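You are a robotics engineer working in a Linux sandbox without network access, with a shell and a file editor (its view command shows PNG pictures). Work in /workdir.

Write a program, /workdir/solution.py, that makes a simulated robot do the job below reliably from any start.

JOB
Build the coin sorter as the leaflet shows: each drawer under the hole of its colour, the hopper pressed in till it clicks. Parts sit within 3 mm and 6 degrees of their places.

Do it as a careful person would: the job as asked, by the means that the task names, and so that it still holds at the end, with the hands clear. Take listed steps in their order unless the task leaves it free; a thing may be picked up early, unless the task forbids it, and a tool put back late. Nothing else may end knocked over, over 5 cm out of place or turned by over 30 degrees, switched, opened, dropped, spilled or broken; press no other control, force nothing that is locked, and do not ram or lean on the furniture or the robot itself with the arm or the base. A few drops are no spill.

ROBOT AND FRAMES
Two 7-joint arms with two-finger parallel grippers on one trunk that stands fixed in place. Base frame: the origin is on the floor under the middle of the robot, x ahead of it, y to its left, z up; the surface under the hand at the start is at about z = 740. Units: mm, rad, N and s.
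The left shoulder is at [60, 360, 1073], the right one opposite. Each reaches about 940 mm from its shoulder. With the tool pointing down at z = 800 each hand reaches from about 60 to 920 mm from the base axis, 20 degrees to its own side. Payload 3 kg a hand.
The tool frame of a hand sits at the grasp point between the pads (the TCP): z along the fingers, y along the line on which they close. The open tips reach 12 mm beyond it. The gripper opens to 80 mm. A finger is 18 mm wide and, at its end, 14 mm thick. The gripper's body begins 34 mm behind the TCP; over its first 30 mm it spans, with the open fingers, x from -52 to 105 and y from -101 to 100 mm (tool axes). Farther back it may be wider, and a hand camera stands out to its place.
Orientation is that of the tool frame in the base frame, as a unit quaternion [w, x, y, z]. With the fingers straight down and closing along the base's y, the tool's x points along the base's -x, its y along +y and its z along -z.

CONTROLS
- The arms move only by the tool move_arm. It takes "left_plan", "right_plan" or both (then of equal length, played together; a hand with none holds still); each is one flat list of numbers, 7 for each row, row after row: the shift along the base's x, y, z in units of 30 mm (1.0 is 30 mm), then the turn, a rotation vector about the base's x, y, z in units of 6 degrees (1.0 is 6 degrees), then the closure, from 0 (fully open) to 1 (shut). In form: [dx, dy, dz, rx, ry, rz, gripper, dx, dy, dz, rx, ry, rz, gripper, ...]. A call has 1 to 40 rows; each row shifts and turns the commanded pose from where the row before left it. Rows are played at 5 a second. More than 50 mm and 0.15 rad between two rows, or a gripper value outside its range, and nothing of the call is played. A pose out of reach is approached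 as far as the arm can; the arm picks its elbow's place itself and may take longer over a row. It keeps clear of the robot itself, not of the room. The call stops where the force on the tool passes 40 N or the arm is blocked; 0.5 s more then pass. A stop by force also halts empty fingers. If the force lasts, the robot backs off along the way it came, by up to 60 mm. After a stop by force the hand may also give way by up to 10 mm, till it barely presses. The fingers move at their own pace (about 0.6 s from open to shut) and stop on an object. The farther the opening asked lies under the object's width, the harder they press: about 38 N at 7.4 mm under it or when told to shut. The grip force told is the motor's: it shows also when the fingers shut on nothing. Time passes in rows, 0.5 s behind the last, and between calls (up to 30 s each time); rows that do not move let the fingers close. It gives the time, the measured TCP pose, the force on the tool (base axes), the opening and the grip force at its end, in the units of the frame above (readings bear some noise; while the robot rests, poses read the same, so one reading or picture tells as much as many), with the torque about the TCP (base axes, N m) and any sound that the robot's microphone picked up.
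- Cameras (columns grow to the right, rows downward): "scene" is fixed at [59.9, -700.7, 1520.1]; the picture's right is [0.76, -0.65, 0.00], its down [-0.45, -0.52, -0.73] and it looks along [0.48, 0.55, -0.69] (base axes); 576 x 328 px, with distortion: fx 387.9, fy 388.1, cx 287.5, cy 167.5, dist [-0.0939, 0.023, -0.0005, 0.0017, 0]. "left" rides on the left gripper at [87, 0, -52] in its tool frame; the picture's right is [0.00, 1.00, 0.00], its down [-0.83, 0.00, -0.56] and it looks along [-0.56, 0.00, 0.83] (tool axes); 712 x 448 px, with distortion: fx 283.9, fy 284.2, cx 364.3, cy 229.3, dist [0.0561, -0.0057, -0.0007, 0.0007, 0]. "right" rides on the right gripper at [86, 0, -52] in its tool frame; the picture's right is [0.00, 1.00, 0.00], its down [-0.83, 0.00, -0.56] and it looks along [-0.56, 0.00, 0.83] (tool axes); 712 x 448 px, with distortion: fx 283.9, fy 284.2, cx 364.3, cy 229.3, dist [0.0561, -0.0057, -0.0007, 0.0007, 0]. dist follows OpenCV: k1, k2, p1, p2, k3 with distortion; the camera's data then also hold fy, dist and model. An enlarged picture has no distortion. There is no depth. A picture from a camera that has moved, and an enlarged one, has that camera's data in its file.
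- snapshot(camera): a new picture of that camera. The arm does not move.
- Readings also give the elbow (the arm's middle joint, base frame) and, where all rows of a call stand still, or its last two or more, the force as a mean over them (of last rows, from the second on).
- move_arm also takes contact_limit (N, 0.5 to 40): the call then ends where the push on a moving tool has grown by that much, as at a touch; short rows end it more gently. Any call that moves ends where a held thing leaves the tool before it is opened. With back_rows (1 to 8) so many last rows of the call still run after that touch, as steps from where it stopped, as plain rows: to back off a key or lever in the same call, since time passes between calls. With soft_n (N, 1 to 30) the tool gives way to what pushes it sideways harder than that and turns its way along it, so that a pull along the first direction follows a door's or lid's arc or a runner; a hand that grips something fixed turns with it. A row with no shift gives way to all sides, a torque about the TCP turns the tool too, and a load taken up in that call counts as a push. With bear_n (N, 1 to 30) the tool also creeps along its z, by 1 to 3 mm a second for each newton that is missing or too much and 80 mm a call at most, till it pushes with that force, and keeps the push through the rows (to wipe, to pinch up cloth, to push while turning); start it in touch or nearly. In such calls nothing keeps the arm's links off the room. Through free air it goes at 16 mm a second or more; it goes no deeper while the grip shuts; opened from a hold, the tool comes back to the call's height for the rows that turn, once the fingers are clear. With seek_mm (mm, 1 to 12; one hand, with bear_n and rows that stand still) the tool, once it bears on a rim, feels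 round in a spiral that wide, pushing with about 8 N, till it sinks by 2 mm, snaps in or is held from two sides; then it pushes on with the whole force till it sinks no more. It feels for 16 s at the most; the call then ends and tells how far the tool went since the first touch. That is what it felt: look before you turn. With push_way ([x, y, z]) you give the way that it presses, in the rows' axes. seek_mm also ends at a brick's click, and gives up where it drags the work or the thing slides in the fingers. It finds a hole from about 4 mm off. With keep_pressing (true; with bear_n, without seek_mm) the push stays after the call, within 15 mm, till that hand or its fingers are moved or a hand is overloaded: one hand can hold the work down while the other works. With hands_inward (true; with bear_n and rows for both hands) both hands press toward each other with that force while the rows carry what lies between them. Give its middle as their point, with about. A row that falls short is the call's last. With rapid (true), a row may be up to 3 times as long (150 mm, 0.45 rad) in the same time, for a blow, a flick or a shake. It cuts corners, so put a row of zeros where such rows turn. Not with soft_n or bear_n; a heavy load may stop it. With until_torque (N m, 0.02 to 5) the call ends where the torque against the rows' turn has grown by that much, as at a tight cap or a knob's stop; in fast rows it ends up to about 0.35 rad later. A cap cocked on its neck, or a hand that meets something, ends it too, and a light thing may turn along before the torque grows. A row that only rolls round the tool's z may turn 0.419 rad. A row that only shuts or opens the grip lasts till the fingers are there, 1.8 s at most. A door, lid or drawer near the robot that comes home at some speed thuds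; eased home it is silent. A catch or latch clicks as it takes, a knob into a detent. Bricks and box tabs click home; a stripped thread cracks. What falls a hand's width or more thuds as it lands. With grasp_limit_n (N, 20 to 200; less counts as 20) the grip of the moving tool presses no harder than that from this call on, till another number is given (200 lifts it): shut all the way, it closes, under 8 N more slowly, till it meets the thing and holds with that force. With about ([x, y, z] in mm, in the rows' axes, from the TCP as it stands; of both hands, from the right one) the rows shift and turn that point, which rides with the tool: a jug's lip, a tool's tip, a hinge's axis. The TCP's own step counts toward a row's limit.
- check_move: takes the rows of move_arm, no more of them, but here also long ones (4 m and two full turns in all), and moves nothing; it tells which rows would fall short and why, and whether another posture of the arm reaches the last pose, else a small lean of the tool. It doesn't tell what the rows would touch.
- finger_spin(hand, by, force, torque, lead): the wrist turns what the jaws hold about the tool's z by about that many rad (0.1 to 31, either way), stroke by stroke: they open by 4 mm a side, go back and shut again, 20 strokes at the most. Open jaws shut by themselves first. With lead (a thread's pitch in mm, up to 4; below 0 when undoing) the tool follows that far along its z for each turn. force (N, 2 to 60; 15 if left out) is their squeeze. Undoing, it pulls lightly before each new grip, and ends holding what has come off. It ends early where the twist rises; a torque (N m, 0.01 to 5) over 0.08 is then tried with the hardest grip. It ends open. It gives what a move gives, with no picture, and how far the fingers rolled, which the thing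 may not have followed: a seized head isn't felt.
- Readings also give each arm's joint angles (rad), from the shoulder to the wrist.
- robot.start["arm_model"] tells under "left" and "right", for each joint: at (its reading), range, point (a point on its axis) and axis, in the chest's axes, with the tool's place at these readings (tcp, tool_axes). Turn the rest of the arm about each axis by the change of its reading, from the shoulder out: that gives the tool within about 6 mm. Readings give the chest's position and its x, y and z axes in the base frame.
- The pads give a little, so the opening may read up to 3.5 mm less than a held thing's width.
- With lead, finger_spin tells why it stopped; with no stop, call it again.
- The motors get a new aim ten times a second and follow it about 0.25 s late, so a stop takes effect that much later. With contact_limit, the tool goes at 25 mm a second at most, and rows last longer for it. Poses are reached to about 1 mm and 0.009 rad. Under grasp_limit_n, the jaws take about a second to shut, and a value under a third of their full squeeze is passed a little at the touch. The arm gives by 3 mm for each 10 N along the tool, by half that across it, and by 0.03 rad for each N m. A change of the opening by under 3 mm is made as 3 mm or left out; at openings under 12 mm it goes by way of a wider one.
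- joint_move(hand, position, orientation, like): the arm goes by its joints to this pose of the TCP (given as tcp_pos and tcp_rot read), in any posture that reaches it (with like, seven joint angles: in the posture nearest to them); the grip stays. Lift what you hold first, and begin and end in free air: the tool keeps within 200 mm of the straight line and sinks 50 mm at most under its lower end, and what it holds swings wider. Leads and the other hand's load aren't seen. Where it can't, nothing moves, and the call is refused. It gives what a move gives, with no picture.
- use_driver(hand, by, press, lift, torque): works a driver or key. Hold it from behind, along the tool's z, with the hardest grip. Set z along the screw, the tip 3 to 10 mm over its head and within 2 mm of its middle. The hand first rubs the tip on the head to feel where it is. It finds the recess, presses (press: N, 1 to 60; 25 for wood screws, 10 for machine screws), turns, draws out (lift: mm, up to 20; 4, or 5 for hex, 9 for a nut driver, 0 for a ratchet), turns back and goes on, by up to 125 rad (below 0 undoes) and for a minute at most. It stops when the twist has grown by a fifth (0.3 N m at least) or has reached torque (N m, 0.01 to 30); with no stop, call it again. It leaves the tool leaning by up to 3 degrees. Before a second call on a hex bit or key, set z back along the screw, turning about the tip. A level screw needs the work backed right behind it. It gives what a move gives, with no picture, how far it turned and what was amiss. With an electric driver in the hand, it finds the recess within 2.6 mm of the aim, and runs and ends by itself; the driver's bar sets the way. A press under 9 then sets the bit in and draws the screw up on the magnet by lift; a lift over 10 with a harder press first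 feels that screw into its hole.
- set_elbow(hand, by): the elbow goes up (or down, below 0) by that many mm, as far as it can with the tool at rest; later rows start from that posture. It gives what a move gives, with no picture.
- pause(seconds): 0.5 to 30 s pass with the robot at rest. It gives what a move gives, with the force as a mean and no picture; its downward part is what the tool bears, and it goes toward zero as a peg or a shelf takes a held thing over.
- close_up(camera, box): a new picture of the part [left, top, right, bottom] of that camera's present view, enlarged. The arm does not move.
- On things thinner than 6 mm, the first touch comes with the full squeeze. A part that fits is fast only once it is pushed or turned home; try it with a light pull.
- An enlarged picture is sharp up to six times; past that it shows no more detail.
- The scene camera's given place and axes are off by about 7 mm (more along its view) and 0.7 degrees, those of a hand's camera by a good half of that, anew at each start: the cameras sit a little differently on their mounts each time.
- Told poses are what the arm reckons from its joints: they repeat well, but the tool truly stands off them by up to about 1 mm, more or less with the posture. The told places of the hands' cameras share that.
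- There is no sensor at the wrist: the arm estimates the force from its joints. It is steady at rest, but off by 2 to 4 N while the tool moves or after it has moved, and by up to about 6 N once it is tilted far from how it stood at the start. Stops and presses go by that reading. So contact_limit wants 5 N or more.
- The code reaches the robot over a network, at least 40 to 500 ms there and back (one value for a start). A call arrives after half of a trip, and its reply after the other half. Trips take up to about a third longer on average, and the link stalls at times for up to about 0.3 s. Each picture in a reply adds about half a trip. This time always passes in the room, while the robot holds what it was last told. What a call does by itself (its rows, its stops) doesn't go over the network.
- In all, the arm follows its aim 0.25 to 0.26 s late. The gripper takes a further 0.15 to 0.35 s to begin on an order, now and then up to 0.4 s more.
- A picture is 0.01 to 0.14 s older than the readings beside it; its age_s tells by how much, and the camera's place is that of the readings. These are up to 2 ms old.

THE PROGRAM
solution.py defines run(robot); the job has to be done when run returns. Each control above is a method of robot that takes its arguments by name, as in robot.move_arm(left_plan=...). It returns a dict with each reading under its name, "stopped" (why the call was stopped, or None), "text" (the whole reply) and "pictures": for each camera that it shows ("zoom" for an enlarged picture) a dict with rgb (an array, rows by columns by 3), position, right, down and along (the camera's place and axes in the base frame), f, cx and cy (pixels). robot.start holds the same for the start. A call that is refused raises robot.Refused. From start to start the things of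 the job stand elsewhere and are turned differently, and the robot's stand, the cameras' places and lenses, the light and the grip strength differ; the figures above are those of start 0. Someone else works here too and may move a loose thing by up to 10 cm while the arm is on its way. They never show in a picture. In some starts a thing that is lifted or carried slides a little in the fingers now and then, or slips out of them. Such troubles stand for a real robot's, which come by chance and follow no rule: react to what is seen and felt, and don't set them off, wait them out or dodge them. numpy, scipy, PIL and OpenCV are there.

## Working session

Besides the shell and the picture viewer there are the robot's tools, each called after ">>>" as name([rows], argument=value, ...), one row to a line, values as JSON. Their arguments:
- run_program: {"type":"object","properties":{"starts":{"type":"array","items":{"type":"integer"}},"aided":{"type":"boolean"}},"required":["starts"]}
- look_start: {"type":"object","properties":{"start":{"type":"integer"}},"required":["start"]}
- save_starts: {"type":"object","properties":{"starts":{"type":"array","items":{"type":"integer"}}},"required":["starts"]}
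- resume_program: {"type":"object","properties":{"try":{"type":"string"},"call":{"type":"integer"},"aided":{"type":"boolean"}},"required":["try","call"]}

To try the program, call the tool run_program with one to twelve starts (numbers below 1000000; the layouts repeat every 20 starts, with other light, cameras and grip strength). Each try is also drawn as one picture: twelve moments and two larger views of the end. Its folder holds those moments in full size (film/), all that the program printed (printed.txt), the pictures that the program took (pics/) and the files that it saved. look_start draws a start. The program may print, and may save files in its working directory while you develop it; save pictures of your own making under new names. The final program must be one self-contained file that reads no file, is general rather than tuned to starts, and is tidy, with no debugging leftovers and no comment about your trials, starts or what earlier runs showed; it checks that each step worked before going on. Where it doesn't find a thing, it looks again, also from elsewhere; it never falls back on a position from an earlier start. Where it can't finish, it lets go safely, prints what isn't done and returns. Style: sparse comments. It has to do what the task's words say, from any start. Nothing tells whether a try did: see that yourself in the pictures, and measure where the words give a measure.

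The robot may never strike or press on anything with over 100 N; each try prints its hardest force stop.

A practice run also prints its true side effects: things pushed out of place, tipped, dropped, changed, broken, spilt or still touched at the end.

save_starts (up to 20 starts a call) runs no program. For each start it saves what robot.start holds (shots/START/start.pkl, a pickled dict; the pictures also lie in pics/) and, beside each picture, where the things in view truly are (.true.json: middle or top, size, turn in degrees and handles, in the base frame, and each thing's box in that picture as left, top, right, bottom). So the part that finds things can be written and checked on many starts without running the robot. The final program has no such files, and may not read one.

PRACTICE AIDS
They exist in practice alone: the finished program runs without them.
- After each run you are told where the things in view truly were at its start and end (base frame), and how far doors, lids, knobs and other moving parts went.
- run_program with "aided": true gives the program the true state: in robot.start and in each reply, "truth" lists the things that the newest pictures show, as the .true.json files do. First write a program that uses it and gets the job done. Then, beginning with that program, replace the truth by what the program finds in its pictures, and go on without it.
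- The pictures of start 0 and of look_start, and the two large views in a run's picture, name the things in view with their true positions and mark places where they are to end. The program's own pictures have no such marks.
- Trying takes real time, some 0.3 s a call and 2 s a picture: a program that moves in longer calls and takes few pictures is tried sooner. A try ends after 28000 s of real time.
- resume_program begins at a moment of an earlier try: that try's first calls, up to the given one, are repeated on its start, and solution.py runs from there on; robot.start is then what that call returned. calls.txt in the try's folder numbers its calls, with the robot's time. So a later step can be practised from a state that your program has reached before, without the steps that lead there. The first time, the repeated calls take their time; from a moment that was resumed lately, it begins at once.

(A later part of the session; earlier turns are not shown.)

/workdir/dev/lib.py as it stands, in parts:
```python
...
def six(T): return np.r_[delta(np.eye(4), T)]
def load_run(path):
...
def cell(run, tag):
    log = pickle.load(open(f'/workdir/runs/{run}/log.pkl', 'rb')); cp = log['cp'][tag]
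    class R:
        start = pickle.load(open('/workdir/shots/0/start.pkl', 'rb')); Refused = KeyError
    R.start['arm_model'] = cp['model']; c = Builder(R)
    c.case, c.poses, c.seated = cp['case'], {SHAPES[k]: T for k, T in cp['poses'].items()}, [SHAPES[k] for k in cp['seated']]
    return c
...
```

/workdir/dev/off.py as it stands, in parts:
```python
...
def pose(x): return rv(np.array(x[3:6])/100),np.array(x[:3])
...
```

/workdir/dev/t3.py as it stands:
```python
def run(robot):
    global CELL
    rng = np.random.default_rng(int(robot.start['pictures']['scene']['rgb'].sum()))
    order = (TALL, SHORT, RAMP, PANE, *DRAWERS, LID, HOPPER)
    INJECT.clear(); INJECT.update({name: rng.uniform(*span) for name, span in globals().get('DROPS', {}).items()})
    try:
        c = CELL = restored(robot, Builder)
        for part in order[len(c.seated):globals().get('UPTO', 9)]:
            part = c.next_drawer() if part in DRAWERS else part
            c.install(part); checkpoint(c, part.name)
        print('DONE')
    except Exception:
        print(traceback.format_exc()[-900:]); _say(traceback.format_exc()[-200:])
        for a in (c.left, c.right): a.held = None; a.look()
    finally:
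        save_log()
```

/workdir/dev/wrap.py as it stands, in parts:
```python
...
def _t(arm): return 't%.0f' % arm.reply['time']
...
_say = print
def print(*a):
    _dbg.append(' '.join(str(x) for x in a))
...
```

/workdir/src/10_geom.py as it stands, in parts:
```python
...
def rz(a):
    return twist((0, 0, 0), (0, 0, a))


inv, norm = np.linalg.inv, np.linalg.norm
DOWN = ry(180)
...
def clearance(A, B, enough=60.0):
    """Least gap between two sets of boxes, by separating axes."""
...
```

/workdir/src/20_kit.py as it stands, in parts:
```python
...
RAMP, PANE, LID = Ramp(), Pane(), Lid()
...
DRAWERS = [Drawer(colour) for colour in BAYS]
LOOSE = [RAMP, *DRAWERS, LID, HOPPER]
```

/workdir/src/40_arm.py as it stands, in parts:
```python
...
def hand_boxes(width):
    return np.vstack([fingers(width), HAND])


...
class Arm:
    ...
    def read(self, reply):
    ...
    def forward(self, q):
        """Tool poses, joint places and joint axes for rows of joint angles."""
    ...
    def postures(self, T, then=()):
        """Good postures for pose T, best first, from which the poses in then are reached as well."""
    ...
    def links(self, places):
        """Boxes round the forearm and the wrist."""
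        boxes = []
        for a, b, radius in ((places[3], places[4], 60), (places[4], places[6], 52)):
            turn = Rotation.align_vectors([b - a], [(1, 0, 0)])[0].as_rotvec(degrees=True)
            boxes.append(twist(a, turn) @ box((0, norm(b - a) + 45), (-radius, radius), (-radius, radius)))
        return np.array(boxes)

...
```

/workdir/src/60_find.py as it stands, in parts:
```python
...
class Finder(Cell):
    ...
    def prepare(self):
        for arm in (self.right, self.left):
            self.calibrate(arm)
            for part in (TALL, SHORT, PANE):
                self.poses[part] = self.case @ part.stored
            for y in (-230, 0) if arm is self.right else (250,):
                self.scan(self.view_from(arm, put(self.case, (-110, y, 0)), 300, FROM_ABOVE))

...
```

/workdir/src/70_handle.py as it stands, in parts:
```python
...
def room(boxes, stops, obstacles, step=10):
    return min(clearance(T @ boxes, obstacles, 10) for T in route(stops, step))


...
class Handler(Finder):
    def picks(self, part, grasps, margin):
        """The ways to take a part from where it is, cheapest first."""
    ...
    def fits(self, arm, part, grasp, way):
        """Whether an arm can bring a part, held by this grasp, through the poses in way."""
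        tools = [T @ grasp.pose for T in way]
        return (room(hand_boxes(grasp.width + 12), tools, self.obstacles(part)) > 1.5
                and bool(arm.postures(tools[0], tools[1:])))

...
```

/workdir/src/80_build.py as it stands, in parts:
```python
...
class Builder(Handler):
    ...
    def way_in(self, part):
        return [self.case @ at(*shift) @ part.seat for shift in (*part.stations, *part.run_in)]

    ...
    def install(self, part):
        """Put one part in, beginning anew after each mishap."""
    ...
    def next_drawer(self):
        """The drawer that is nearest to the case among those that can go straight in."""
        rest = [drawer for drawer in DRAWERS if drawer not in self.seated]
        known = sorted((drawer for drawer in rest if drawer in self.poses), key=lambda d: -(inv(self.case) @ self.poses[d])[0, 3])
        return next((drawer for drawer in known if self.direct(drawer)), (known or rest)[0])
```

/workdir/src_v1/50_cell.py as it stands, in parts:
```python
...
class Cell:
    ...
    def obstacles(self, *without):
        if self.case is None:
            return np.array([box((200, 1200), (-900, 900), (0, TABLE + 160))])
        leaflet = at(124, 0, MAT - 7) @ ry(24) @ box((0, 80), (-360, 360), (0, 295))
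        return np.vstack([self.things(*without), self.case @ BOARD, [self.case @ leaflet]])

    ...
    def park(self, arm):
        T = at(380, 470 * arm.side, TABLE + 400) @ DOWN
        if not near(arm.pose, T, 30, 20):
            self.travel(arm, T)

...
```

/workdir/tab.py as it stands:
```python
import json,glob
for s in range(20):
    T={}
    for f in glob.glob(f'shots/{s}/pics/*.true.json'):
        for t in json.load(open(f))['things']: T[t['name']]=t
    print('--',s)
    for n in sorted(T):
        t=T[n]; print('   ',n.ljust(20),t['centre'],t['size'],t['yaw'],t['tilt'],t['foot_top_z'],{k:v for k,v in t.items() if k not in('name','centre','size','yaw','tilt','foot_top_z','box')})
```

```bash
cd /workdir && cat > src/90_run.py <<'E'
def run(robot):
    builder = Builder(robot)
    try:
        builder.prepare()
        for part in ORDER:
            builder.install(builder.next_drawer() if part in DRAWERS else part)
    except (Trouble, Slipped, robot.Refused) as reason:
        rest = ", ".join(part.name for part in ORDER if part not in builder.seated)
        print(f"Stopped, because {reason}. Not in place: {rest}.")
    for step in (builder.empty_hands, lambda: builder.park(builder.left), lambda: builder.park(builder.right)):
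        with suppress(Trouble, Slipped, robot.Refused):
            step()
E
sed -i 's/^LOOSE = \[RAMP, \*DRAWERS, LID, HOPPER\]/&\nORDER = [TALL, SHORT, RAMP, PANE, *DRAWERS, LID, HOPPER]/' src/20_kit.py
python3 - <<'E'
s=open('/workdir/dev/t3.py').read()
s=s.replace("        print('DONE')\n","        c.park(c.left); c.park(c.right); print(_t(c.left), 'DONE')\n")
open('/workdir/dev/t3.py','w').write(s)
E
./mk dev/t3.py; ./ev 028_start46 200 | tail -60; echo; ./ev 028_start52 200 | tail -40; python3 tab.py | head -50
```

```text
 mo tall [-64.,172.,19.],[-0.05,0.99,-0.14] 0.45 v [420,421,422]
 mo tall [7.,30.,41.],[-0.15,0.01,0.99] 0.9 v [423,424,425]
 mo tall [6.,31.,40.],[-0.15,0.01,0.99] 0.91 v [426,427,428]
 mo tall None 0.0 v [429,430,431]
 mo tall None 0.0 v [432,433,434]
 mo tall None 0.0 v [435,436,437]
 mo tall [-28.,92.,134.],[-0.95,0.31,-0.11] 0.51 v [438,439,440]
 mo tall [-66.,157.,38.],[-0.33,0.08,0.94] 0.41 v [441,442,443]
 mo tall [8.,30.,45.],[-0.25,0.12,0.96] 0.53 v [444,445,446]
 mo tall [6.,31.,40.],[-0.15,0.01,0.99] 0.91 v [447,448,449]
 mo tall [-165.,43.,29.],[-0.47,-0.29,0.84] 0.45 v [450,451,452]
 mo tall [-164.,44.,0.],[-0.38,0.92,-0.06] 0.25 v [453,454,455]
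 mo tall None 0.0 v [456,457,458]
 mo tall [43.,-280.,0.],[0.99,0.16,-0.02] 0.41 v [459,460,461]
 mo tall None 0.0 v [462,463,464]
 mo tall [-23.,91.,137.],[0.81,-0.26,0.52] 0.59 v [465,466,467]
 mo tall None 0.0 v [468,469,470]
 mo tall [6.,31.,40.],[-0.15,0.01,0.99] 0.85 v [471,472,473]
t2543 MISHAP the tall could not be measured v 473
 mo tall [67.,44.,130.],[0.49,0.71,0.51] 0.32 v [474,475,476]
 mo tall [83.,40.,53.],[0.5,0.46,-0.74] 0.71 v [477,478]
 mo tall [7.,30.,40.],[-0.15,0.01,0.99] 0.87 v [479,480]
 mo tall None 0.0 v [481,482,483]
 mo tall None 0.0 v [484,485,486]
 mo tall None 0.0 v [487,488,489]
 mo tall [6.,31.,40.],[-0.15,0.01,0.99] 0.92 v [490,491,492]
 mo tall [-152.,45.,22.],[0.04,0.9,-0.43] 0.38 v [493,494,495]
 mo tall [-168.,7.,-4.],[-0.39,-0.92,0.01] 0.23 v [496,497,498]
 mo tall None 0.0 v [499,500,501]
 mo tall None 0.0 v [502,503,504]
 mo tall [-21.,90.,134.],[0.89,-0.28,0.37] 0.56 v [505,506,507]
 mo tall [-62.,159.,35.],[-0.27,0.04,0.96] 0.46 v [508,509,510]
 mo tall [7.,30.,40.],[-0.15,0.01,0.99] 0.89 v [511,512,513]
 mo tall [6.,31.,40.],[-0.15,0.01,0.99] 0.9 v [514,515,516]
 mo tall [-159.,48.,37.],[-0.51,0.03,0.86] 0.37 v [517,518,519]
 mo tall [-166.,24.,-1.],[0.29,0.96,-0.01] 0.27 v [520,521,522]
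 mo tall None 0.0 v [523,524,525]
 mo tall [39.,-292.,6.],[0.97,-0.22,-0.05] 0.43 v [526,527,528]
 mo tall None 0.0 v [529,530,531]
 mo tall [-23.,101.,141.],[0.84,-0.1,0.53] 0.4 v [532,533,534]
 mo tall [-62.,155.,34.],[-0.27,-0.08,0.96] 0.54 v [535,536,537]
 mo tall [7.,32.,40.],[-0.15,0.01,0.99] 0.72 v [538,539,540]
 mo tall [7.,31.,40.],[-0.15,0.01,0.99] 0.93 v [541,542,543]
 mo tall [-164.,48.,32.],[-0.5,0.09,0.86] 0.35 v [544,545,546]
 mo tall [-159.,28.,1.],[0.19,-0.98,0.07] 0.24 v [547,548,549]
 mo tall None 0.0 v [550,551,552]
 mo tall None 0.0 v [553,554,555]
 mo tall [0.,38.,75.],[-0.21,0.22,0.95] 0.4 v [556,557,558]
 mo tall [7.,30.,41.],[-0.15,0.01,0.99] 0.87 v [559,560,561]
 mo tall [-172.,33.,31.],[-0.73,-0.59,-0.35] 0.25 v [562,563,564]
 mo tall None 0.0 v [565,566,567]
 mo tall None 0.0 v [568,569,570]
 mo tall [-23.,91.,136.],[0.86,-0.28,0.42] 0.58 v [571,572,573]
 mo tall [-67.,177.,27.],[-0.38,0.71,0.59] 0.47 v [574,575,576]
 mo tall [7.,28.,45.],[-0.2,0.17,0.97] 0.53 v [577,578,579]
 mo tall [7.,31.,40.],[-0.15,0.01,0.99] 0.86 v [580,581,582]
t3129 MISHAP the tall could not be measured v 582
 mo tall [-164.,36.,16.],[0.92,0.37,0.1] 0.35 v [583,584,585]
 mo tall [-163.,37.,-7.],[0.28,0.96,0.] 0.23 v [586,587,588]
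 mo tall None 0.0 v [589,590,591]

 mo short None 0.0 v [233,234,235]
 mo short None 0.0 v [236,237,238]
 mo short [8.,-30.,38.],[0.09,-0.02,1.] 0.81 v [239,240,241]
 mo short [133.,-75.,37.],[0.57,0.71,-0.4] 0.46 v [242,243,244]
 mo short [45.,-244.,69.],[0.47,-0.75,-0.47] 0.36 v [245,246,247]
 mo short None 0.0 v [248,249,250]
 mo short None 0.0 v [251,252,253]
 mo short None 0.0 v [254,255,256]
 mo short None 0.0 v [257,258,259]
 mo short [10.,-32.,35.],[0.1,-0.03,0.99] 0.67 v [260,261,262]
 mo short None 0.0 v [263,264,265]
 mo short None 0.0 v [266,267,268]
 mo short None 0.0 v [269,270,271]
t1517 MISHAP the short is not in sight v 271
 mo short None 0.0 v [272,273,274]
 mo short None 0.0 v [275,276,277]
 mo short None 0.0 v [278,279,280]
 mo short [8.,-31.,37.],[0.09,-0.02,1.] 0.82 v [281,282,283]
 mo short [-131.,49.,36.],[-0.58,0.47,0.67] 0.32 v [284,285,286]
 mo short [-131.,47.,18.],[0.6,-0.06,-0.8] 0.32 v [287,288,289]
 mo short None 0.0 v [290,291,292]
 mo short None 0.0 v [293,294,295]
 mo short None 0.0 v [296,297,298]
 mo short None 0.0 v [299,300,301]
 mo short [9.,-32.,35.],[0.12,-0.04,0.99] 0.59 v [302,303,304]
 mo short None 0.0 v [305,306,307]
 mo short [-146.,-268.,14.],[-0.62,-0.78,0.04] 0.24 v [308,309,310]
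 mo short None 0.0 v [311,312,313]
t1734 MISHAP the short is not in sight v 313
 mo short None 0.0 v [314,315,316]
 mo short None 0.0 v [317,318,319]
 mo short None 0.0 v [320,321,322]
 mo short [10.,-32.,35.],[0.11,-0.03,0.99] 0.67 v [323,324,325]
 mo short None 0.0 v [326,327,328]
 mo short [-150.,-265.,16.],[-0.74,-0.66,0.16] 0.26 v [329,330,331]
 mo short None 0.0 v [332,333,334]
t1844 MISHAP the short is not in sight v 334
Traceback most recent call last:
<run_path>.Trouble: the short is not in sight

-- 0
    coin hopper          [405.0, -400.0, 762.0] [54.0, 54.0, 30.0] 157.0 0 [747.0, 777.0] {}
    coin ramp            [459.0, 195.0, 760.0] [172.0, 38.0, 15.0] 169.0 19 [747.0, 774.0] {}
    front pane           [663.0, -411.0, 786.0] [172.0, 3.0, 75.0] -90.0 0 [749.0, 824.0] {}
    green coin drawer    [383.0, -268.0, 761.0] [53.0, 71.0, 28.0] -45.0 0 [747.0, 775.0] {}
    red coin drawer      [462.0, -151.0, 761.0] [53.0, 71.0, 28.0] -105.0 0 [747.0, 775.0] {}
    short divider        [558.0, 16.0, 784.0] [51.0, 4.0, 71.0] -90.0 0 [749.0, 820.0] {}
    sorter case          [597.0, -149.0, 806.0] [186.0, 90.0, 118.0] -90.0 0 [747.0, 865.0] {}
    sorter kit board     [538.0, -149.0, 753.0] [760.0, 310.0, 26.0] -90.0 0 [740.0, 766.0] {}
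    sorter leaflet       [834.0, -233.0, 873.0] [420.0, 193.0, 265.0] -90.0 0 [740.0, 1005.0] {}
    sorter lid           [554.0, -411.0, 782.0] [186.0, 67.0, 62.0] -90.0 0 [751.0, 813.0] {}
    tall divider         [643.0, 16.0, 792.0] [51.0, 4.0, 87.0] -90.0 0 [749.0, 836.0] {}
    yellow coin drawer   [489.0, -46.0, 761.0] [53.0, 71.0, 28.0] 65.0 0 [747.0, 775.0] {}
-- 1
    coin hopper          [560.0, -204.0, 762.0] [54.0, 54.0, 30.0] -180.0 0 [747.0, 777.0] {}
    coin ramp            [594.0, 147.0, 762.0] [172.0, 38.0, 15.0] -16.0 7 [744.0, 781.0] {}
    front pane           [813.0, -311.0, 786.0] [172.0, 3.0, 75.0] -90.0 0 [749.0, 824.0] {}
    green coin drawer    [585.0, -129.0, 761.0] [53.0, 71.0, 28.0] -90.0 0 [747.0, 775.0] {}
    red coin drawer      [585.0, -49.0, 761.0] [53.0, 71.0, 28.0] -90.0 0 [747.0, 775.0] {}
    short divider        [708.0, 116.0, 784.0] [51.0, 4.0, 71.0] -90.0 0 [749.0, 820.0] {}
    sorter case          [747.0, -49.0, 806.0] [186.0, 90.0, 118.0] -90.0 0 [747.0, 865.0] {}
    sorter kit board     [688.0, -49.0, 753.0] [760.0, 310.0, 26.0] -90.0 0 [740.0, 766.0] {}
    sorter lid           [704.0, -311.0, 782.0] [186.0, 67.0, 62.0] -90.0 0 [751.0, 813.0] {}
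    tall divider         [793.0, 116.0, 792.0] [51.0, 4.0, 87.0] -90.0 0 [749.0, 836.0] {}
    yellow coin drawer   [604.0, 39.0, 761.0] [53.0, 71.0, 28.0] -16.0 0 [747.0, 775.0] {}
-- 2
    coin hopper          [464.0, -275.0, 762.0] [54.0, 54.0, 30.0] -5.0 0 [747.0, 777.0] {}
    coin ramp            [567.0, 277.0, 754.0] [172.0, 38.0, 15.0] -61.0 0 [747.0, 762.0] {}
    front pane           [713.0, -311.0, 786.0] [172.0, 3.0, 75.0] -90.0 0 [749.0, 824.0] {}
    green coin drawer    [444.0, -176.0, 761.0] [53.0, 71.0, 28.0] 58.0 0 [747.0, 775.0] {}
    red coin drawer      [485.0, -49.0, 761.0] [53.0, 71.0, 28.0] -90.0 0 [747.0, 775.0] {}
    short divider        [608.0, 116.0, 784.0] [51.0, 4.0, 71.0] -90.0 0 [749.0, 820.0] {}
    sorter case          [647.0, -49.0, 806.0] [186.0, 90.0, 118.0] -90.0 0 [747.0, 865.0] {}
    sorter kit board     [588.0, -49.0, 753.0] [760.0, 310.0, 26.0] -90.0 0 [740.0, 766.0] {}
    sorter lid           [604.0, -311.0, 782.0] [186.0, 67.0, 62.0] -90.0 0 [751.0, 813.0] {}
    tall divider         [693.0, 116.0, 792.0] [51.0, 4.0, 87.0] -90.0 0 [749.0, 836.0] {}
    yellow coin drawer   [484.0, 31.0, 761.0] [53.0, 71.0, 28.0] -90.0 0 [747.0, 775.0] {}
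-- 3
    coin hopper          [524.0, -301.0, 762.0] [54.0, 54.0, 30.0] -82.0 0 [747.0, 777.0] {}
    coin ramp            [622.0, 212.0, 754.0] [172.0, 38.0, 15.0] -26.0 0 [747.0, 762.0] {}
    front pane           [763.0, -311.0, 786.0] [172.0, 3.0, 75.0] -90.0 0 [749.0, 824.0] {}
    green coin drawer    [471.0, -18.0, 759.0] [53.0, 71.0, 28.0] -161.0 10 [739.0, 779.0] {}
    red coin drawer      [597.0, -49.0, 761.0] [53.0, 71.0, 28.0] 94.0 0 [747.0, 775.0] {}
    short divider        [658.0, 116.0, 784.0] [51.0, 4.0, 71.0] -90.0 0 [749.0, 820.0] {}
    sorter case          [697.0, -49.0, 806.0] [186.0, 90.0, 118.0] -90.0 0 [747.0, 865.0] {}
    sorter kit board     [638.0, -49.0, 753.0] [760.0, 310.0, 26.0] -90.0 0 [740.0, 766.0] {}
    sorter lid           [668.0, -294.0, 782.0] [186.0, 67.0, 62.0] -99.0 0 [751.0, 813.0] {}
    tall divider         [743.0, 116.0, 792.0] [51.0, 4.0, 87.0] -90.0 0 [749.0, 836.0] {}
    yellow coin drawer   [532.0, 81.0, 761.0] [53.0, 71.0, 28.0] -176.0 0 [747.0, 775.0] {}
-- 4Traceback (most recent call last):
  File "/workdir/tab.py", line 8, in <module>
    t=T[n]; print('   ',n.ljust(20),t['centre'],t['size'],t['yaw'],t['tilt'],t['foot_top_z'],{k:v for k,v in t.items() if k not in('name','centre','size','yaw','tilt','foot_top_z','box')})
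            ~~~~~^^^^^^^^^^^^^^^^^^^^^^^^^^^^^^^^^^^^^^^^^^^^^^^^^^^^^^^^^^^^^^^^^^^^^^^^^^^^^^^^^^^^^^^^^^^^^^^^^^^^^^^^^^^^^^^^^^^^^^^^^^^^^^^^^^^^^^^^^^^^^^^^^^^^^^^^^^^^^^^^^^^^^^^^^^^
BrokenPipeError: [Errno 32] Broken pipe
```

>>> run_program(starts=[20,26,23,29])

```text
start 20: the program ran to its end; ended at 1031 s after 587 calls; force stops 0; side effects: none; picture: runs/029_start20/film.png
truly, at the start (base frame, mm): tall divider middle [643.0, 16.0, 792.0], turned -90.0 degrees; short divider middle [558.0, 16.0, 784.0], turned -90.0 degrees; coin ramp middle [459.0, 195.0, 760.0], turned 169.0 degrees; front pane middle [663.0, -411.0, 786.0], turned -90.0 degrees; yellow coin drawer middle [489.0, -47.0, 761.0], turned 65.0 degrees; red coin drawer middle [462.0, -151.0, 761.0], turned -105.0 degrees; green coin drawer middle [383.0, -268.0, 761.0], turned -45.0 degrees; sorter lid middle [553.0, -411.0, 782.0], turned -90.0 degrees; coin hopper middle [405.0, -400.0, 762.0], turned 157.0 degrees; sorter case middle [597.0, -149.0, 806.0], turned -90.0 degrees; sorter kit board middle [538.0, -149.0, 753.0], turned -90.0 degrees; sorter leaflet middle [834.0, -233.0, 873.0], turned -90.0 degrees
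truly, at the end (base frame, mm): tall divider middle [610.0, -119.0, 791.0], turned -1.0 degrees; short divider middle [611.0, -178.0, 783.0], turned -1.0 degrees; coin ramp middle [610.0, -151.0, 825.0], turned -90.0 degrees; front pane middle [581.0, -149.0, 826.0], turned -90.0 degrees; yellow coin drawer middle [601.0, -149.0, 771.0], turned -90.0 degrees; red coin drawer middle [601.0, -208.0, 771.0], turned -90.0 degrees; green coin drawer middle [601.0, -90.0, 771.0], turned -90.0 degrees; sorter lid middle [609.0, -149.0, 890.0], turned -90.0 degrees; coin hopper middle [610.0, -89.0, 880.0], turned 157.0 degrees

start 26: the program ran to its end; ended at 1086 s after 660 calls; force stops 0; side effects: none; picture: runs/029_start26/film.png
truly, at the start (base frame, mm): tall divider middle [793.0, 66.0, 792.0], turned -90.0 degrees; short divider middle [708.0, 66.0, 784.0], turned -90.0 degrees; coin ramp middle [665.0, 150.0, 760.0], turned 93.0 degrees; front pane middle [813.0, -361.0, 786.0], turned -90.0 degrees; yellow coin drawer middle [585.0, -19.0, 761.0], turned -90.0 degrees; red coin drawer middle [585.0, -99.0, 761.0], turned -90.0 degrees; green coin drawer middle [585.0, -179.0, 761.0], turned -90.0 degrees; sorter lid middle [751.0, -382.0, 780.0], turned 80.0 degrees; coin hopper middle [542.0, -307.0, 762.0], turned 48.0 degrees; sorter kit board middle [688.0, -99.0, 753.0], turned -90.0 degrees; sorter case middle [747.0, -99.0, 806.0], turned -90.0 degrees
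truly, at the end (base frame, mm): tall divider middle [761.0, -69.0, 791.0], turned 0.0 degrees; short divider middle [761.0, -128.0, 783.0], turned 0.0 degrees; coin ramp middle [761.0, -98.0, 826.0], turned -90.0 degrees; front pane middle [811.0, -361.0, 793.0], turned -90.0 degrees; yellow coin drawer middle [584.0, -19.0, 761.0], turned -90.0 degrees; red coin drawer middle [585.0, -99.0, 761.0], turned -90.0 degrees; green coin drawer middle [585.0, -179.0, 761.0], turned -90.0 degrees; sorter lid middle [751.0, -382.0, 780.0], turned 80.0 degrees; coin hopper middle [542.0, -307.0, 762.0], turned 48.0 degrees; sorter case middle [747.0, -98.0, 806.0], turned -90.0 degrees; sorter kit board middle [688.0, -99.0, 753.0], turned -90.0 degrees; sorter leaflet middle [971.0, -60.0, 873.0], turned -93.0 degrees
 line 1834, in run
    c.install(part); checkpoint(c, part.name)
    ~~~~~~~~~^^^^^^
  File "solution.py", line 1700, in install
    raise Trouble(reason)
<run_path>.Trouble: the pane is not in sight

start 23: the program ran to its end; ended at 735 s after 551 calls; force stops 0; side effects: none; picture: runs/029_start23/film.png
truly, at the start (base frame, mm): tall divider middle [743.0, 116.0, 792.0], turned -90.0 degrees; short divider middle [658.0, 116.0, 784.0], turned -90.0 degrees; coin ramp middle [622.0, 212.0, 754.0], turned -26.0 degrees; front pane middle [763.0, -311.0, 786.0], turned -90.0 degrees; yellow coin drawer middle [532.0, 81.0, 761.0], turned -176.0 degrees; red coin drawer middle [597.0, -49.0, 761.0], turned 94.0 degrees; green coin drawer middle [471.0, -18.0, 759.0], turned -161.0 degrees; sorter lid middle [668.0, -294.0, 782.0], turned -99.0 degrees; coin hopper middle [524.0, -301.0, 762.0], turned -82.0 degrees; sorter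 case middle [697.0, -49.0, 806.0], turned -90.0 degrees; sorter kit board middle [638.0, -49.0, 753.0], turned -90.0 degrees
truly, at the end (base frame, mm): tall divider middle [710.0, -19.0, 791.0], turned -1.0 degrees; short divider middle [710.0, -78.0, 783.0], turned 0.0 degrees; coin ramp middle [710.0, -51.0, 825.0], turned -90.0 degrees; front pane middle [681.0, -48.0, 826.0], turned -90.0 degrees; yellow coin drawer middle [700.0, -48.0, 771.0], turned -90.0 degrees; red coin drawer middle [701.0, -107.0, 771.0], turned -90.0 degrees; green coin drawer middle [700.0, 12.0, 771.0], turned -90.0 degrees; sorter lid middle [708.0, -49.0, 890.0], turned -90.0 degrees; coin hopper middle [710.0, 11.0, 880.0], turned -88.0 degrees

start 29: the program ran to its end; ended at 818 s after 541 calls; force stops 0; side effects: none; picture: runs/029_start29/film.png
truly, at the start (base frame, mm): tall divider middle [593.0, 116.0, 792.0], turned -90.0 degrees; short divider middle [508.0, 116.0, 784.0], turned -90.0 degrees; coin ramp middle [448.0, 248.0, 759.0], turned 5.0 degrees; front pane middle [613.0, -311.0, 786.0], turned -90.0 degrees; yellow coin drawer middle [413.0, 76.0, 761.0], turned -74.0 degrees; red coin drawer middle [417.0, -26.0, 761.0], turned 176.0 degrees; green coin drawer middle [371.0, -141.0, 761.0], turned 75.0 degrees; sorter lid middle [520.0, -289.0, 782.0], turned 89.0 degrees; coin hopper middle [390.0, -246.0, 762.0], turned -119.0 degrees; sorter case middle [547.0, -49.0, 806.0], turned -90.0 degrees; sorter kit board middle [488.0, -49.0, 753.0], turned -90.0 degrees; sorter leaflet middle [827.0, -67.0, 873.0], turned -81.0 degrees
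truly, at the end (base frame, mm): tall divider middle [560.0, -19.0, 791.0], turned 0.0 degrees; short divider middle [560.0, -79.0, 783.0], turned 0.0 degrees; coin ramp middle [560.0, -50.0, 825.0], turned -90.0 degrees; front pane middle [613.0, -311.0, 786.0], turned -90.0 degrees; yellow coin drawer middle [413.0, 76.0, 761.0], turned -74.0 degrees; red coin drawer middle [417.0, -26.0, 761.0], turned 176.0 degrees; green coin drawer middle [371.0, -141.0, 761.0], turned 75.0 degrees; sorter lid middle [520.0, -289.0, 782.0], turned 89.0 degrees; coin hopper middle [390.0, -246.0, 762.0], turned -119.0 degrees; sorter case middle [547.0, -49.0, 806.0], turned -90.0 degrees; sorter kit board middle [488.0, -49.0, 753.0], turned -90.0 degrees; sorter leaflet middle [827.0, -67.0, 873.0], turned -81.0 degrees
 line 1834, in run
    c.install(part); checkpoint(c, part.name)
    ~~~~~~~~~^^^^^^
  File "solution.py", line 1700, in install
    raise Trouble(reason)
<run_path>.Trouble: the pane is not in sight
```

```bash
cd /workdir && for s in 20 26 23 29; do echo == $s; ./ev 029_start$s 45; done
```

```text
== 20
t113 grip tall left True 3.7 [-19 0 -17 -95 0 153.] [0 0 50.] [0 0 50.] 
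t180 INSPECT tall True 0.84 [-0.2 -0.2 -0.3 0 -0.3 -0.4] v 23
t203 grip short left True 3.7 [-19 0 -17 -95 0 153.] [0 0 50.] [0 0 50.] 
t273 INSPECT short True 0.85 [-0.5 -0.2 -0.2 0 -0.6 0.1] v 33
t317 grip ramp left True 2.2 [-5 17 20 0 -30 0.] [0 0 50.] [0 0 50.] 
t334 LAID [-185 288 -10 0 0 -90.]
t363 grip ramp left True 2.2 [-52 -17 17 0 0 0.] [0 0 50.] [0 0 50.] 
t402 INSPECT ramp True 0.95 [-0.9 -0.8 0 0.2 0.2 0.] v 48
t429 grip pane right True 2.6 [0 0 -11 0 0 -90.] [0 0 50.] [0 0 50.] 
t437 MISHAP the right arm did not get through: None v 51
t461 LAID [66 -262 67 0 0 0.]
t487 grip pane right True 2.6 [0 0 -11 0 0 90.] [0 0 50.] [0 0 50.] 
t546 INSPECT pane True 0.84 [-1.4 0.2 0.5 0.3 -0.5 0.2] v 60
t582 grip red drawer right True 7.3 [-42 0 23 -53 0 172.] [0 0 50.] [0 0 50.] 
t592 SLID red drawer [0.4 0 -4.6] 0.98 v 66
t604 ! right stopped in row 10 right hand F [1.7 1.7 1.1] [503 -208 779.7]
t609 ! right stopped in row 10 right hand F [0.9 1 1.8] [525.6 -208.7 779.6]
t629 INSPECT red drawer True 0.79 [0.2 0.1 -0.4 0.1 -0.6 -0.] v 69
t668 grip yellow drawer left True 53.0 [-15 0 21 0 0 -180.] [0 0 50.] [0 0 50.] 
t687 LAID [-113 240 -10 0 0 0.]
t728 grip yellow drawer left True 7.3 [-42 0 23 -53 0 172.] [0 0 50.] [0 0 50.] 
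t766 INSPECT yellow drawer True 0.83 [-0.1 -0.3 0 -0.5 -0.2 -0.5] v 83
t808 grip green drawer right True 7.4 [-42 0 20 -53 0 172.] [0 0 50.] [0 0 50.] 
t852 INSPECT green drawer True 0.88 [0.6 -0.1 -0.2 0.1 -0.2 0.2] v 91
t887 grip lid right True 5.8 [2 -4 27 0 0 -90.] [0 0 50.] [0 0 50.] 
t925 INSPECT lid True 0.92 [-0.3 0.2 0.4 0.2 -0.1 0.5] v 100
t967 grip hopper right True 52.8 [0 0 26 0 0 -90.] [0 0 50.] [0 0 50.] 
t1014 ! right None {'heard': 'snap'} [-0.7 3.1 18.2] [610.5 -88.1 907.3]
t1026 INSPECT hopper True 0.96 [-0.1 0.7 0.4 -0.1 -0.2 -0.] v 108
t1028 DONE
== 26
t94 grip tall left True 3.8 [-19 0 -17 -95 0 153.] [0 0 50.] [0 0 50.] 
t154 INSPECT tall True 0.8 [-0.2 0 -0.4 0.1 -0.3 0.2] v 23
t174 grip short left True 3.8 [-19 0 -17 -95 0 153.] [0 0 50.] [0 0 50.] 
t232 INSPECT short True 0.92 [-0.3 -0.2 -0.3 0 -0.4 0.1] v 33
t266 grip ramp left True 2.2 [-5 17 20 0 -30 0.] [0 0 50.] [0 0 50.] 
t273 SLID ramp [1.2 2.3 0.3] 0.96 v 39
t281 LAID [-89 240 -10 0 0 -0.]
t315 grip ramp right True 2.2 [-52 -17 17 0 0 0.] [0 0 50.] [0 0 50.] 
t351 INSPECT ramp True 0.95 [0 0 -0.5 0.1 -0.1 0.4] v 48
t372 grip pane right True 2.7 [0 0 -11 0 0 -90.] [0 0 50.] [0 0 50.] 
t380 MISHAP the right arm did not get through: None v 51
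t397 ! right stopped in row 8 right hand F [-2 -0.5 2.] [812.2 -361 828.]
t398 ! right stopped in row 4 right hand F [-3 -0.9 2.1] [812.4 -361.2 828.]
t401 LAID [66 -262 67 0 0 -0.]
 mo pane None 0.0 v [53,54,55]
 mo pane None 0.0 v [56,57,58]
 mo pane None 0.0 v [59,60,61]
 mo pane None 0.0 v [62,63,64]
 mo pane None 0.0 v [65,66,67]
 mo pane None 0.0 v [68,69,70]
 mo pane None 0.0 v [71,72,73]
t524 MISHAP the pane is not in sight v 73
 mo pane None 0.0 v [74,75,76]
 mo pane None 0.0 v [77,78,79]
 mo pane None 0.0 v [80,81,82]
 mo pane None 0.0 v [83,84,85]
 mo pane None 0.0 v [86,87,88]
 mo pane None 0.0 v [89,90,91]
t624 MISHAP the pane is not in sight v 91
 mo pane None 0.0 v [92,93,94]
 mo pane None 0.0 v [95,96,97]
 mo pane None 0.0 v [98,99,100]
 mo pane None 0.0 v [101,102,103]
 mo pane None 0.0 v [104,105,106]
 mo pane None 0.0 v [107,108,109]
t726 MISHAP the pane is not in sight v 109
 mo pane None 0.0 v [110,111,112]
 mo pane [-257.,-370.,60.],[-0.03,0.59,0.81] 0.49 v [113,114,115]
 mo pane [-79.,-298.,77.],[0.54,-0.72,-0.44] 0.6 v [116,117,118]
 mo pane None 0.0 v [119,120,121]
 mo pane None 0.0 v [122,123,124]
 mo pane [138.,2.,75.],[-0.03,-1,-0.07] 0.45 v [125,126,127]
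 mo pane None 0.0 v [128,129]
 mo pane None 0.0 v [130,131,132]
 mo pane None 0.0 v [133,134,135]
== 23
t90 grip tall left True 3.6 [-19 0 -17 -95 0 153.] [0 0 50.] [0 0 50.] 
t143 INSPECT tall True 0.85 [-0.3 -0.2 -0.3 0.1 -0.4 -0.1] v 23
t160 grip short left True 3.6 [-19 0 -17 -95 0 153.] [0 0 50.] [0 0 50.] 
t211 INSPECT short True 0.91 [-0.3 -0.3 -0.2 0 -0.4 0.3] v 33
t235 grip ramp left True 2.1 [-52 -17 17 0 0 0.] [0 0 50.] [0 0 50.] 
t265 INSPECT ramp True 0.98 [-1 -0.5 -0.1 0.1 0.1 0.5] v 42
t283 grip pane right True 2.5 [0 0 -11 0 0 -90.] [0 0 50.] [0 0 50.] 
t288 MISHAP the right arm did not get through: None v 45
t306 LAID [66 -262 67 0 0 0.]
t328 grip pane right True 2.5 [0 0 -11 0 0 90.] [0 0 50.] [0 0 50.] 
t369 INSPECT pane True 0.88 [-1.1 0.4 0.5 0.2 -0.5 0.2] v 54
t396 grip red drawer right True 52.8 [-15 0 21 0 0 -180.] [0 0 50.] [0 0 50.] 
t409 ! right stopped in row 11 right hand F [0.1 -0.9 2.7] [573.2 -206.1 769.1]
t413 LAID [-113 -168 -10 0 0 -45.]
t438 grip red drawer right True 7.2 [-42 0 23 -53 0 172.] [0 0 50.] [0 0 50.] 
t469 INSPECT red drawer True 0.76 [0.4 0.6 0.1 0.1 -0.1 0.1] v 68
t499 grip yellow drawer left True 7.2 [-42 0 23 -53 0 172.] [0 0 50.] [0 0 50.] 
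t535 INSPECT yellow drawer True 0.85 [-0.8 -0.7 -0.6 -0.5 -0.2 -0.8] v 76
t560 grip green drawer left True 7.2 [-42 0 23 -53 0 172.] [0 0 50.] [0 0 50.] 
t594 INSPECT green drawer True 0.87 [0.3 0.7 0 0 0 -0.1] v 84
t625 grip lid right True 5.9 [2 -4 27 0 0 -90.] [0 0 50.] [0 0 50.] 
t662 INSPECT lid True 0.96 [-0.6 -0.4 0.5 0.1 -0.1 0.1] v 93
t684 grip hopper right True 53.2 [0 0 26 0 0 -90.] [0 0 50.] [0 0 50.] 
t722 ! right None {'heard': 'snap'} [0.2 -5 19.9] [709.9 11.8 906.6]
t731 INSPECT hopper True 1.0 [-0.1 0.6 0.4 0 -0.2 -0.] v 101
t732 DONE
== 29
t89 grip tall left True 3.5 [-19 0 -17 -95 0 153.] [0 0 50.] [0 0 50.] 
t144 INSPECT tall True 0.74 [-0.3 0.1 -0.3 0.1 -0.3 -0.1] v 23
t163 grip short left True 3.5 [-19 0 -17 -95 0 153.] [0 0 50.] [0 0 50.] 
t222 INSPECT short True 0.87 [-0.5 -0.3 -0.1 0 -0.7 0.1] v 33
t250 grip ramp left True 1.9 [5 17 20 0 30 0.] [0 0 50.] [0 0 50.] 
t262 LAID [-89 264 -10 0 0 0.]
t284 grip ramp left True 2.2 [-52 -17 17 0 0 0.] [0 0 50.] [0 0 50.] 
t317 INSPECT ramp True 0.94 [-1.4 -0.9 0.1 0 0 0.5] v 48
t338 grip pane right True 2.6 [0 0 -11 0 0 -90.] [0 0 50.] [0 0 50.] 
t344 MISHAP the right arm did not get through: None v 51
t361 ! right stopped in row 11 right hand F [0.1 1.6 -0.3] [613.6 -311.4 814.1]
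t366 LAID [66 -262 67 0 0 0.]
t380 grip pane right True 2.6 [0 0 -11 0 0 -90.] [0 0 50.] [0 0 50.] 
t386 MISHAP the right arm did not get through: None v 55
t403 ! right stopped in row 7 right hand F [-1.3 -0.2 -0.4] [613.5 -310.5 828.7]
t408 LAID [66 -262 67 0 0 0.]
t425 grip pane right True 2.6 [0 0 -11 0 0 -90.] [0 0 50.] [0 0 50.] 
t432 MISHAP the right arm did not get through: None v 59
t449 ! right stopped in row 11 right hand F [0 1.3 1.2] [613.3 -310.5 814.3]
t453 LAID [66 -262 67 0 0 0.]
t474 grip pane right True 2.6 [0 0 -11 0 0 -90.] [0 0 50.] [0 0 50.] 
t480 MISHAP the right arm did not get through: None v 63
t496 ! right stopped in row 8 right hand F [0 1 0.6] [613.9 -311.1 827.8]
t498 ! right stopped in row 3 right hand F [0.1 0.1 0.1] [614 -311.1 827.8]
t501 LAID [66 -262 67 0 0 0.]
 mo pane None 0.0 v [65,66,67]
 mo pane None 0.0 v [68,69,70]
 mo pane None 0.0 v [71,72,73]
 mo pane None 0.0 v [74,75,76]
 mo pane None 0.0 v [77,78,79]
 mo pane [122.,-196.,124.],[0.81,0.57,0.12] 0.29 v [80,81,82]
 mo pane None 0.0 v [83,84,85]
t610 MISHAP the pane is not in sight v 85
 mo pane None 0.0 v [86,87,88]
 mo pane [-249.,-336.,71.],[-0.35,0.44,0.83] 0.29 v [89,90,91]
 mo pane None 0.0 v [92,93,94]
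 mo pane None 0.0 v [95,96,97]
 mo pane None 0.0 v [98,99,100]
 mo pane [125.,284.,117.],[0.49,0.85,-0.2] 0.22 v [101,102,103]
t714 MISHAP the pane is not in sight v 103
 mo pane None 0.0 v [104,105,106]
 mo pane None 0.0 v [107,108,109]
 mo pane None 0.0 v [110,111,112]
 mo pane None 0.0 v [113,114,115]
 mo pane None 0.0 v [116,117,118]
```

```bash
cd /workdir && ls runs/029_start23; awk '$2>281 && $2<292' runs/029_start23/calls.txt | cut -c1-420; grep -n REFUSED runs/029_start2*/dbg.txt | cut -c1-400 | head; awk '$2>326 && $2<342' runs/029_start23/calls.txt | cut -c1-300
```

```text
calls.txt
dbg.txt
film
film.png
log.pkl
pics
printed.txt
solution.py
206 281.2 s pause
207 281.3 s close_up
208 282.8 s move_arm
209 283.9 s move_arm
210 284.7 s move_arm
211 286.9 s joint_move
212 288.0 s pause
213 288.1 s close_up
214 289.6 s move_arm
215 291.7 s move_arm
runs/029_start20/dbg.txt:4:REFUSED left [642.   35.6 938.7] [ 581.87 -119.37 1013.24] [ 0.47  0.5  -0.18  1.91  1.52  1.11  0.83] [ 1.26  0.42 -0.47  1.9  -1.54  0.6  -0.99] it found no way there; nothing moved
runs/029_start20/dbg.txt:12:REFUSED left [558.1  35.6 984. ] [ 582.5  -178.67 1058.46] [0.25 0.22 0.12 2.2  1.5  0.98 0.83] [ 0.96  0.45 -0.05  1.71 -1.46  0.78 -1.18] it found no way there; nothing moved
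runs/029_start23/dbg.txt:4:REFUSED left [742.3 135.2 939.5] [ 682.87  -19.05 1014.01] [ 0.13  0.7  -0.03  1.57  1.28  1.22  0.95] [ 0.67  0.42 -0.1   1.84 -1.8   0.51 -0.98] it found no way there; nothing moved
runs/029_start23/dbg.txt:12:REFUSED left [657.7 135.5 884.3] [ 682.15  -78.36 1058.32] [0.06 0.59 0.08 1.9  1.34 1.11 0.73] [ 0.76  0.44 -0.11  1.72 -1.59  0.56 -1.17] it found no way there; nothing moved
runs/029_start26/dbg.txt:4:REFUSED left [792.7  86.  940.9] [732.08 -69.47 974.71] [ 0.17  0.89 -0.01  1.26  1.27  1.21  1.09] [ 0.71  0.67 -0.13  1.55 -1.72  0.5  -1.03] it found no way there; nothing moved
runs/029_start26/dbg.txt:5:REFUSED left [792.7  86.  940.9] [767.18 104.88 892.36] [ 0.17  0.89 -0.01  1.26  1.27  1.21  1.09] [ 0.44  0.78 -0.07  1.41 -0.23  0.86  0.03] it found no way there; nothing moved
runs/029_start26/dbg.txt:13:REFUSED left [706.7  85.7 923.5] [ 732.55 -128.77 1058.34] [0.15 0.65 0.04 1.7  1.34 1.11 0.88] [ 0.74  0.66 -0.08  1.39 -1.42  0.58 -1.37] it found no way there; nothing moved
runs/029_start29/dbg.txt:4:REFUSED left [593.4 136.1 939.9] [ 533.17  -18.88 1073.88] [-0.02  0.34  0.17  2.16  1.34  1.08  0.74] [ 0.78  0.01 -0.01  2.26 -1.66  0.68 -1.03] it found no way there; nothing moved
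runs/029_start29/dbg.txt:12:REFUSED left [509.4 135.2 884.3] [ 534.18  -78.18 1058.1 ] [0.02 0.29 0.16 2.4  1.49 1.05 0.53] [ 1.37  0.17 -0.53  2.12 -1.57  0.69 -1.02] it found no way there; nothing moved
240 326.7 s pause
241 326.8 s close_up
242 328.2 s move_arm
243 329.5 s move_arm
244 330.3 s move_arm
245 333.5 s move_arm
246 334.6 s pause
247 334.6 s close_up
248 335.9 s move_arm
249 337.9 s move_arm
250 339.5 s move_arm
251 340.6 s pause
252 340.6 s close_up
253 341.8 s pause
254 341.9 s close_up
```

```bash
cd /workdir && cat > /tmp/a.py <<'E'
exec(open('/workdir/dev/lib.py').read())
c=cell('029_start23','ramp')
P=c.picks(PANE,PANE.grasps,2.5); way=c.way_in(PANE)
for p in P:
    hand=p.grasp.pose@hand_boxes(15)
    print(round(p.cost,2), six(inv(c.case)@p.pose).round(0), six(p.grasp.pose@inv(DOWN)).round(0), round(room(hand,way,c.obstacles(PANE)),1), [bool(a.postures(p.pose@p.grasp.pose)) for a in (c.left,c.right)], [c.fits(a,PANE,p.grasp,way) for a in (c.left,c.right)])
log,V=load_run('runs/029_start23')
for k in range(42,52): print(k,V[k].arm,V[k].time,six(V[k].tool@inv(DOWN)).round(1))
E
python3 /tmp/a.py
```

```text
-3.51 [  66. -262.   67.    0.    0.    0.] [  0.   0. -11.   0.   0. -90.] 3.9 [False, True] [True, True]
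-3.51 [  66. -262.   67.    0.    0.  180.] [  0.   0. -11.   0.   0. -90.] 3.9 [False, True] [True, True]
-3.51 [  66. -262.   67.    0.    0.    0.] [  0.   0. -11.   0.   0.  90.] 3.9 [False, True] [True, True]
-3.51 [  66. -262.   67.    0.    0.  180.] [  0.   0. -11.   0.   0.  90.] 3.9 [False, True] [True, True]
42 left 265.0 [613.6 -15.6 950.1  -2.9 -13.6 -22. ]
43 right 276.6 [ 762.4 -310.1  863.7    0.1    0.1  -89.9]
44 right 281.2 [ 762.8 -309.9  813.6    0.1    0.1  -89.9]
45 left 288.0 [ 532.1   20.3 1055.4   -6.2  -27.7  -24.3]
46 right 299.2 [ 763.  -310.2  863.3   -0.5    0.   -89.8]
47 right 317.4 [ 763.2 -310.1  863.9   -0.3   -0.4   90.2]
48 right 326.7 [ 763.1 -310.2  814.    -0.3   -0.1   90.2]
49 left 334.6 [ 532.3   20.8 1055.    -6.2  -27.4  -24.4]
50 right 340.6 [680.  -47.9 958.2  -0.3  -0.1  90.2]
51 left 341.8 [ 532.3   20.6 1055.3   -6.2  -27.4  -24.4]
```

```bash
cd /workdir && cat > /tmp/a.py <<'E'
exec(open('/workdir/dev/lib.py').read())
c=cell('029_start23','ramp')
log,V=load_run('runs/029_start23')
def body(arm,T):
    q=arm.postures(T)[0][1]
    return T@hand_boxes(20), arm.links(arm.forward(q[None])[1][0])
def rep(a,Ta,b,Tb):
    ha,la=body(a,Ta); hb,lb=body(b,Tb)
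    print([round(clearance(x,y,200)) for x in (ha,la) for y in (hb,lb)])
rep(c.left,V[49].tool,c.right,V[50].tool); rep(c.left,V[49].tool,c.right,V[50].tool@rz(180))
for k in range(13,34): print(k,V[k].arm,V[k].time,six(V[k].tool@inv(DOWN)).round(1))
rep(c.left,V[17].tool,c.right,V[16].tool)
E
python3 /tmp/a.py
cat > /tmp/t.py <<'E'
def run(robot):
    a = Arm.__new__(Arm)
    p = np.array(robot.start['right_tcp_pos']); _say(p, robot.start['right_tcp_rot'], robot.start['left_tcp_pos'])
    def plan(*pts):
        rows=[]; q=p
        for t in pts:
            t=np.array(t,float); n=int(norm(t-q)/25)+1
            rows+= [*((t-q)/n/30),0,0,0,1]*n; q=t
        return [float(v) for v in rows]
    for tx in (680,700,720,740):
        r=robot.check_move(right_plan=plan(p+(0,0,100),(tx,-48,960))); _say(tx, r['text'][:600])
    r=robot.move_arm(right_plan=plan(p+(0,0,100),(680,-48,960))); _say(r['text'][:900])
E
./mk /tmp/t.py
```

```text
[37, 7, 43, 27]
[37, -32, 43, -17]
13 left 72.2 [610.6 200.8 970.2  -0.   28.8   0.1]
14 left 79.4 [742.8 135.8 869.2 -49.7  50.   79.7]
15 left 88.7 [742.6 135.2 819.6 -49.4  49.6  79.9]
16 right 97.3 [ 713.3 -165.7 1064.    17.3  -16.2   93.5]
17 left 108.1 [682.2 -18.8 944.5 -94.7  -0.5 153.1]
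18 right 109.3 [ 713.3 -165.6 1064.    17.3  -16.2   93.5]
19 left 117.1 [690.  -19.7 884.1 -95.    0.  152.8]
20 right 118.3 [ 713.3 -165.6 1064.    17.3  -16.2   93.5]
21 left 129.1 [690.6 -19.4 819.6 -95.    0.  152.8]
22 right 130.3 [ 713.3 -165.6 1064.    17.3  -16.2   93.5]
23 left 142.8 [615.1 -15.  950.9  -2.9 -14.  -21.7]
24 left 150.1 [656.9 134.4 854.6 -49.7  49.5  79.8]
25 left 158.2 [657.2 135.8 804.3 -50.   49.9  79.8]
26 right 165.6 [ 714.3 -223.3 1055.8   17.3  -15.7   93.7]
27 left 176.1 [ 682.2  -78.6  928.5   95.5    0.4 -152.4]
28 right 177.3 [ 714.2 -223.2 1055.7   17.3  -15.7   93.7]
29 left 185.7 [690.5 -79.  852.5 -95.    0.  152.8]
30 right 186.9 [ 714.2 -223.3 1055.7   17.3  -15.7   93.7]
31 left 196.2 [ 690.2  -78.9  802.8   95.6    0.4 -152.1]
32 right 197.4 [ 714.1 -223.2 1055.7   17.3  -15.7   93.7]
33 left 210.7 [614.2 -15.4 951.8  -2.2 -13.8 -21.5]
[78, 108, 92, 117]
```

>>> resume_program(try="029_start23", call=213)

```text
start 23: the program ran to its end; ended at 291 s after 5 calls; force stops 0; side effects: sorter pane is still touched; picture: runs/030_start23/film.png
truly, at the start (base frame, mm): tall divider middle [743.0, 116.0, 792.0], turned -90.0 degrees; short divider middle [658.0, 116.0, 784.0], turned -90.0 degrees; coin ramp middle [622.0, 212.0, 754.0], turned -26.0 degrees; front pane middle [763.0, -311.0, 786.0], turned -90.0 degrees; yellow coin drawer middle [532.0, 81.0, 761.0], turned -176.0 degrees; red coin drawer middle [597.0, -49.0, 761.0], turned 94.0 degrees; green coin drawer middle [471.0, -18.0, 759.0], turned -161.0 degrees; sorter lid middle [668.0, -294.0, 782.0], turned -99.0 degrees; coin hopper middle [524.0, -301.0, 762.0], turned -82.0 degrees; sorter case middle [697.0, -49.0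, 806.0], turned -90.0 degrees; sorter kit board middle [638.0, -49.0, 753.0], turned -90.0 degrees
truly, at the end (base frame, mm): tall divider middle [710.0, -19.0, 791.0], turned 0.0 degrees; short divider middle [710.0, -78.0, 783.0], turned 0.0 degrees; coin ramp middle [710.0, -50.0, 825.0], turned -90.0 degrees; front pane middle [689.0, -77.0, 931.0], turned -90.0 degrees; yellow coin drawer middle [532.0, 81.0, 761.0], turned -176.0 degrees; red coin drawer middle [596.0, -49.0, 761.0], turned 94.0 degrees; green coin drawer middle [471.0, -18.0, 759.0], turned -161.0 degrees; sorter lid middle [668.0, -294.0, 782.0], turned -99.0 degrees; coin hopper middle [524.0, -301.0, 762.0], turned -82.0 degrees; sorter case middle [697.0, -48.0, 806.0], turned -90.0 degrees; sorter kit board middle [638.0, -49.0, 753.0], turned -90.0 degrees; sorter leaflet middle [951.0, -137.0, 873.0], turned -78.0 degrees
[ 762.7 -310.2  864. ] [0.001, 0.706, 0.708, -0.001] [532.0, 20.8, 1056.3]
680 right hand would fall short: row 15, 16 (row 15: the arm would meet the other arm; short by 5.0 mm and 0.0 rad; no clear posture reaches the last pose from here; it does with the tool turned by [0.0, 0.262, 0.0] rad about the base axes)
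700 every row is in reach
720 every row is in reach
740 every row is in reach
time: 290.8
left_tcp_pos: [532.1, 20.6, 1056.2]
left_tcp_rot: [0.236, 0.209, 0.948, -0.051]
left_ft_force: [-0.5, -1.0, -2.0]
left_wrist_torque: [-0.03, 0.18, 0.02]
left_grip_width: 15.0
left_grasp_force: 0.0
left_joint angles: [0.578, -0.051, 0.044, 2.342, -0.239, 0.379, 0.389]
left_elbow: [113.9, 321.0, 1393.0]
right_tcp_pos: [688.8, -77.6, 958.9]
right_tcp_rot: [0.002, 0.704, 0.71, -0.002]
right_ft_force: [0.3, -3.5, 1.5]
right_wrist_torque: [0.42, 0.02, -0.12]
right_grip_width: 2.5
right_grasp_force: 38.1
right_joint angles: [0.698, 0.565, -0.335, 1.592, 0.202, 1.021, 1.869]
right_elbow: [257.0, -230.0, 1298.2]
right hand out of reach, approached as far as the arm can: row 15 (row 15: the arm would meet the other arm; short by 5.0 mm and 0.0 rad)
right joints allow a turn about the tool's z of: [0.175, -5.934]
chest position: [0.1, -0.1, 1073.0]
chest axes: [[1.0, 0.0001, -0.0001], [
```

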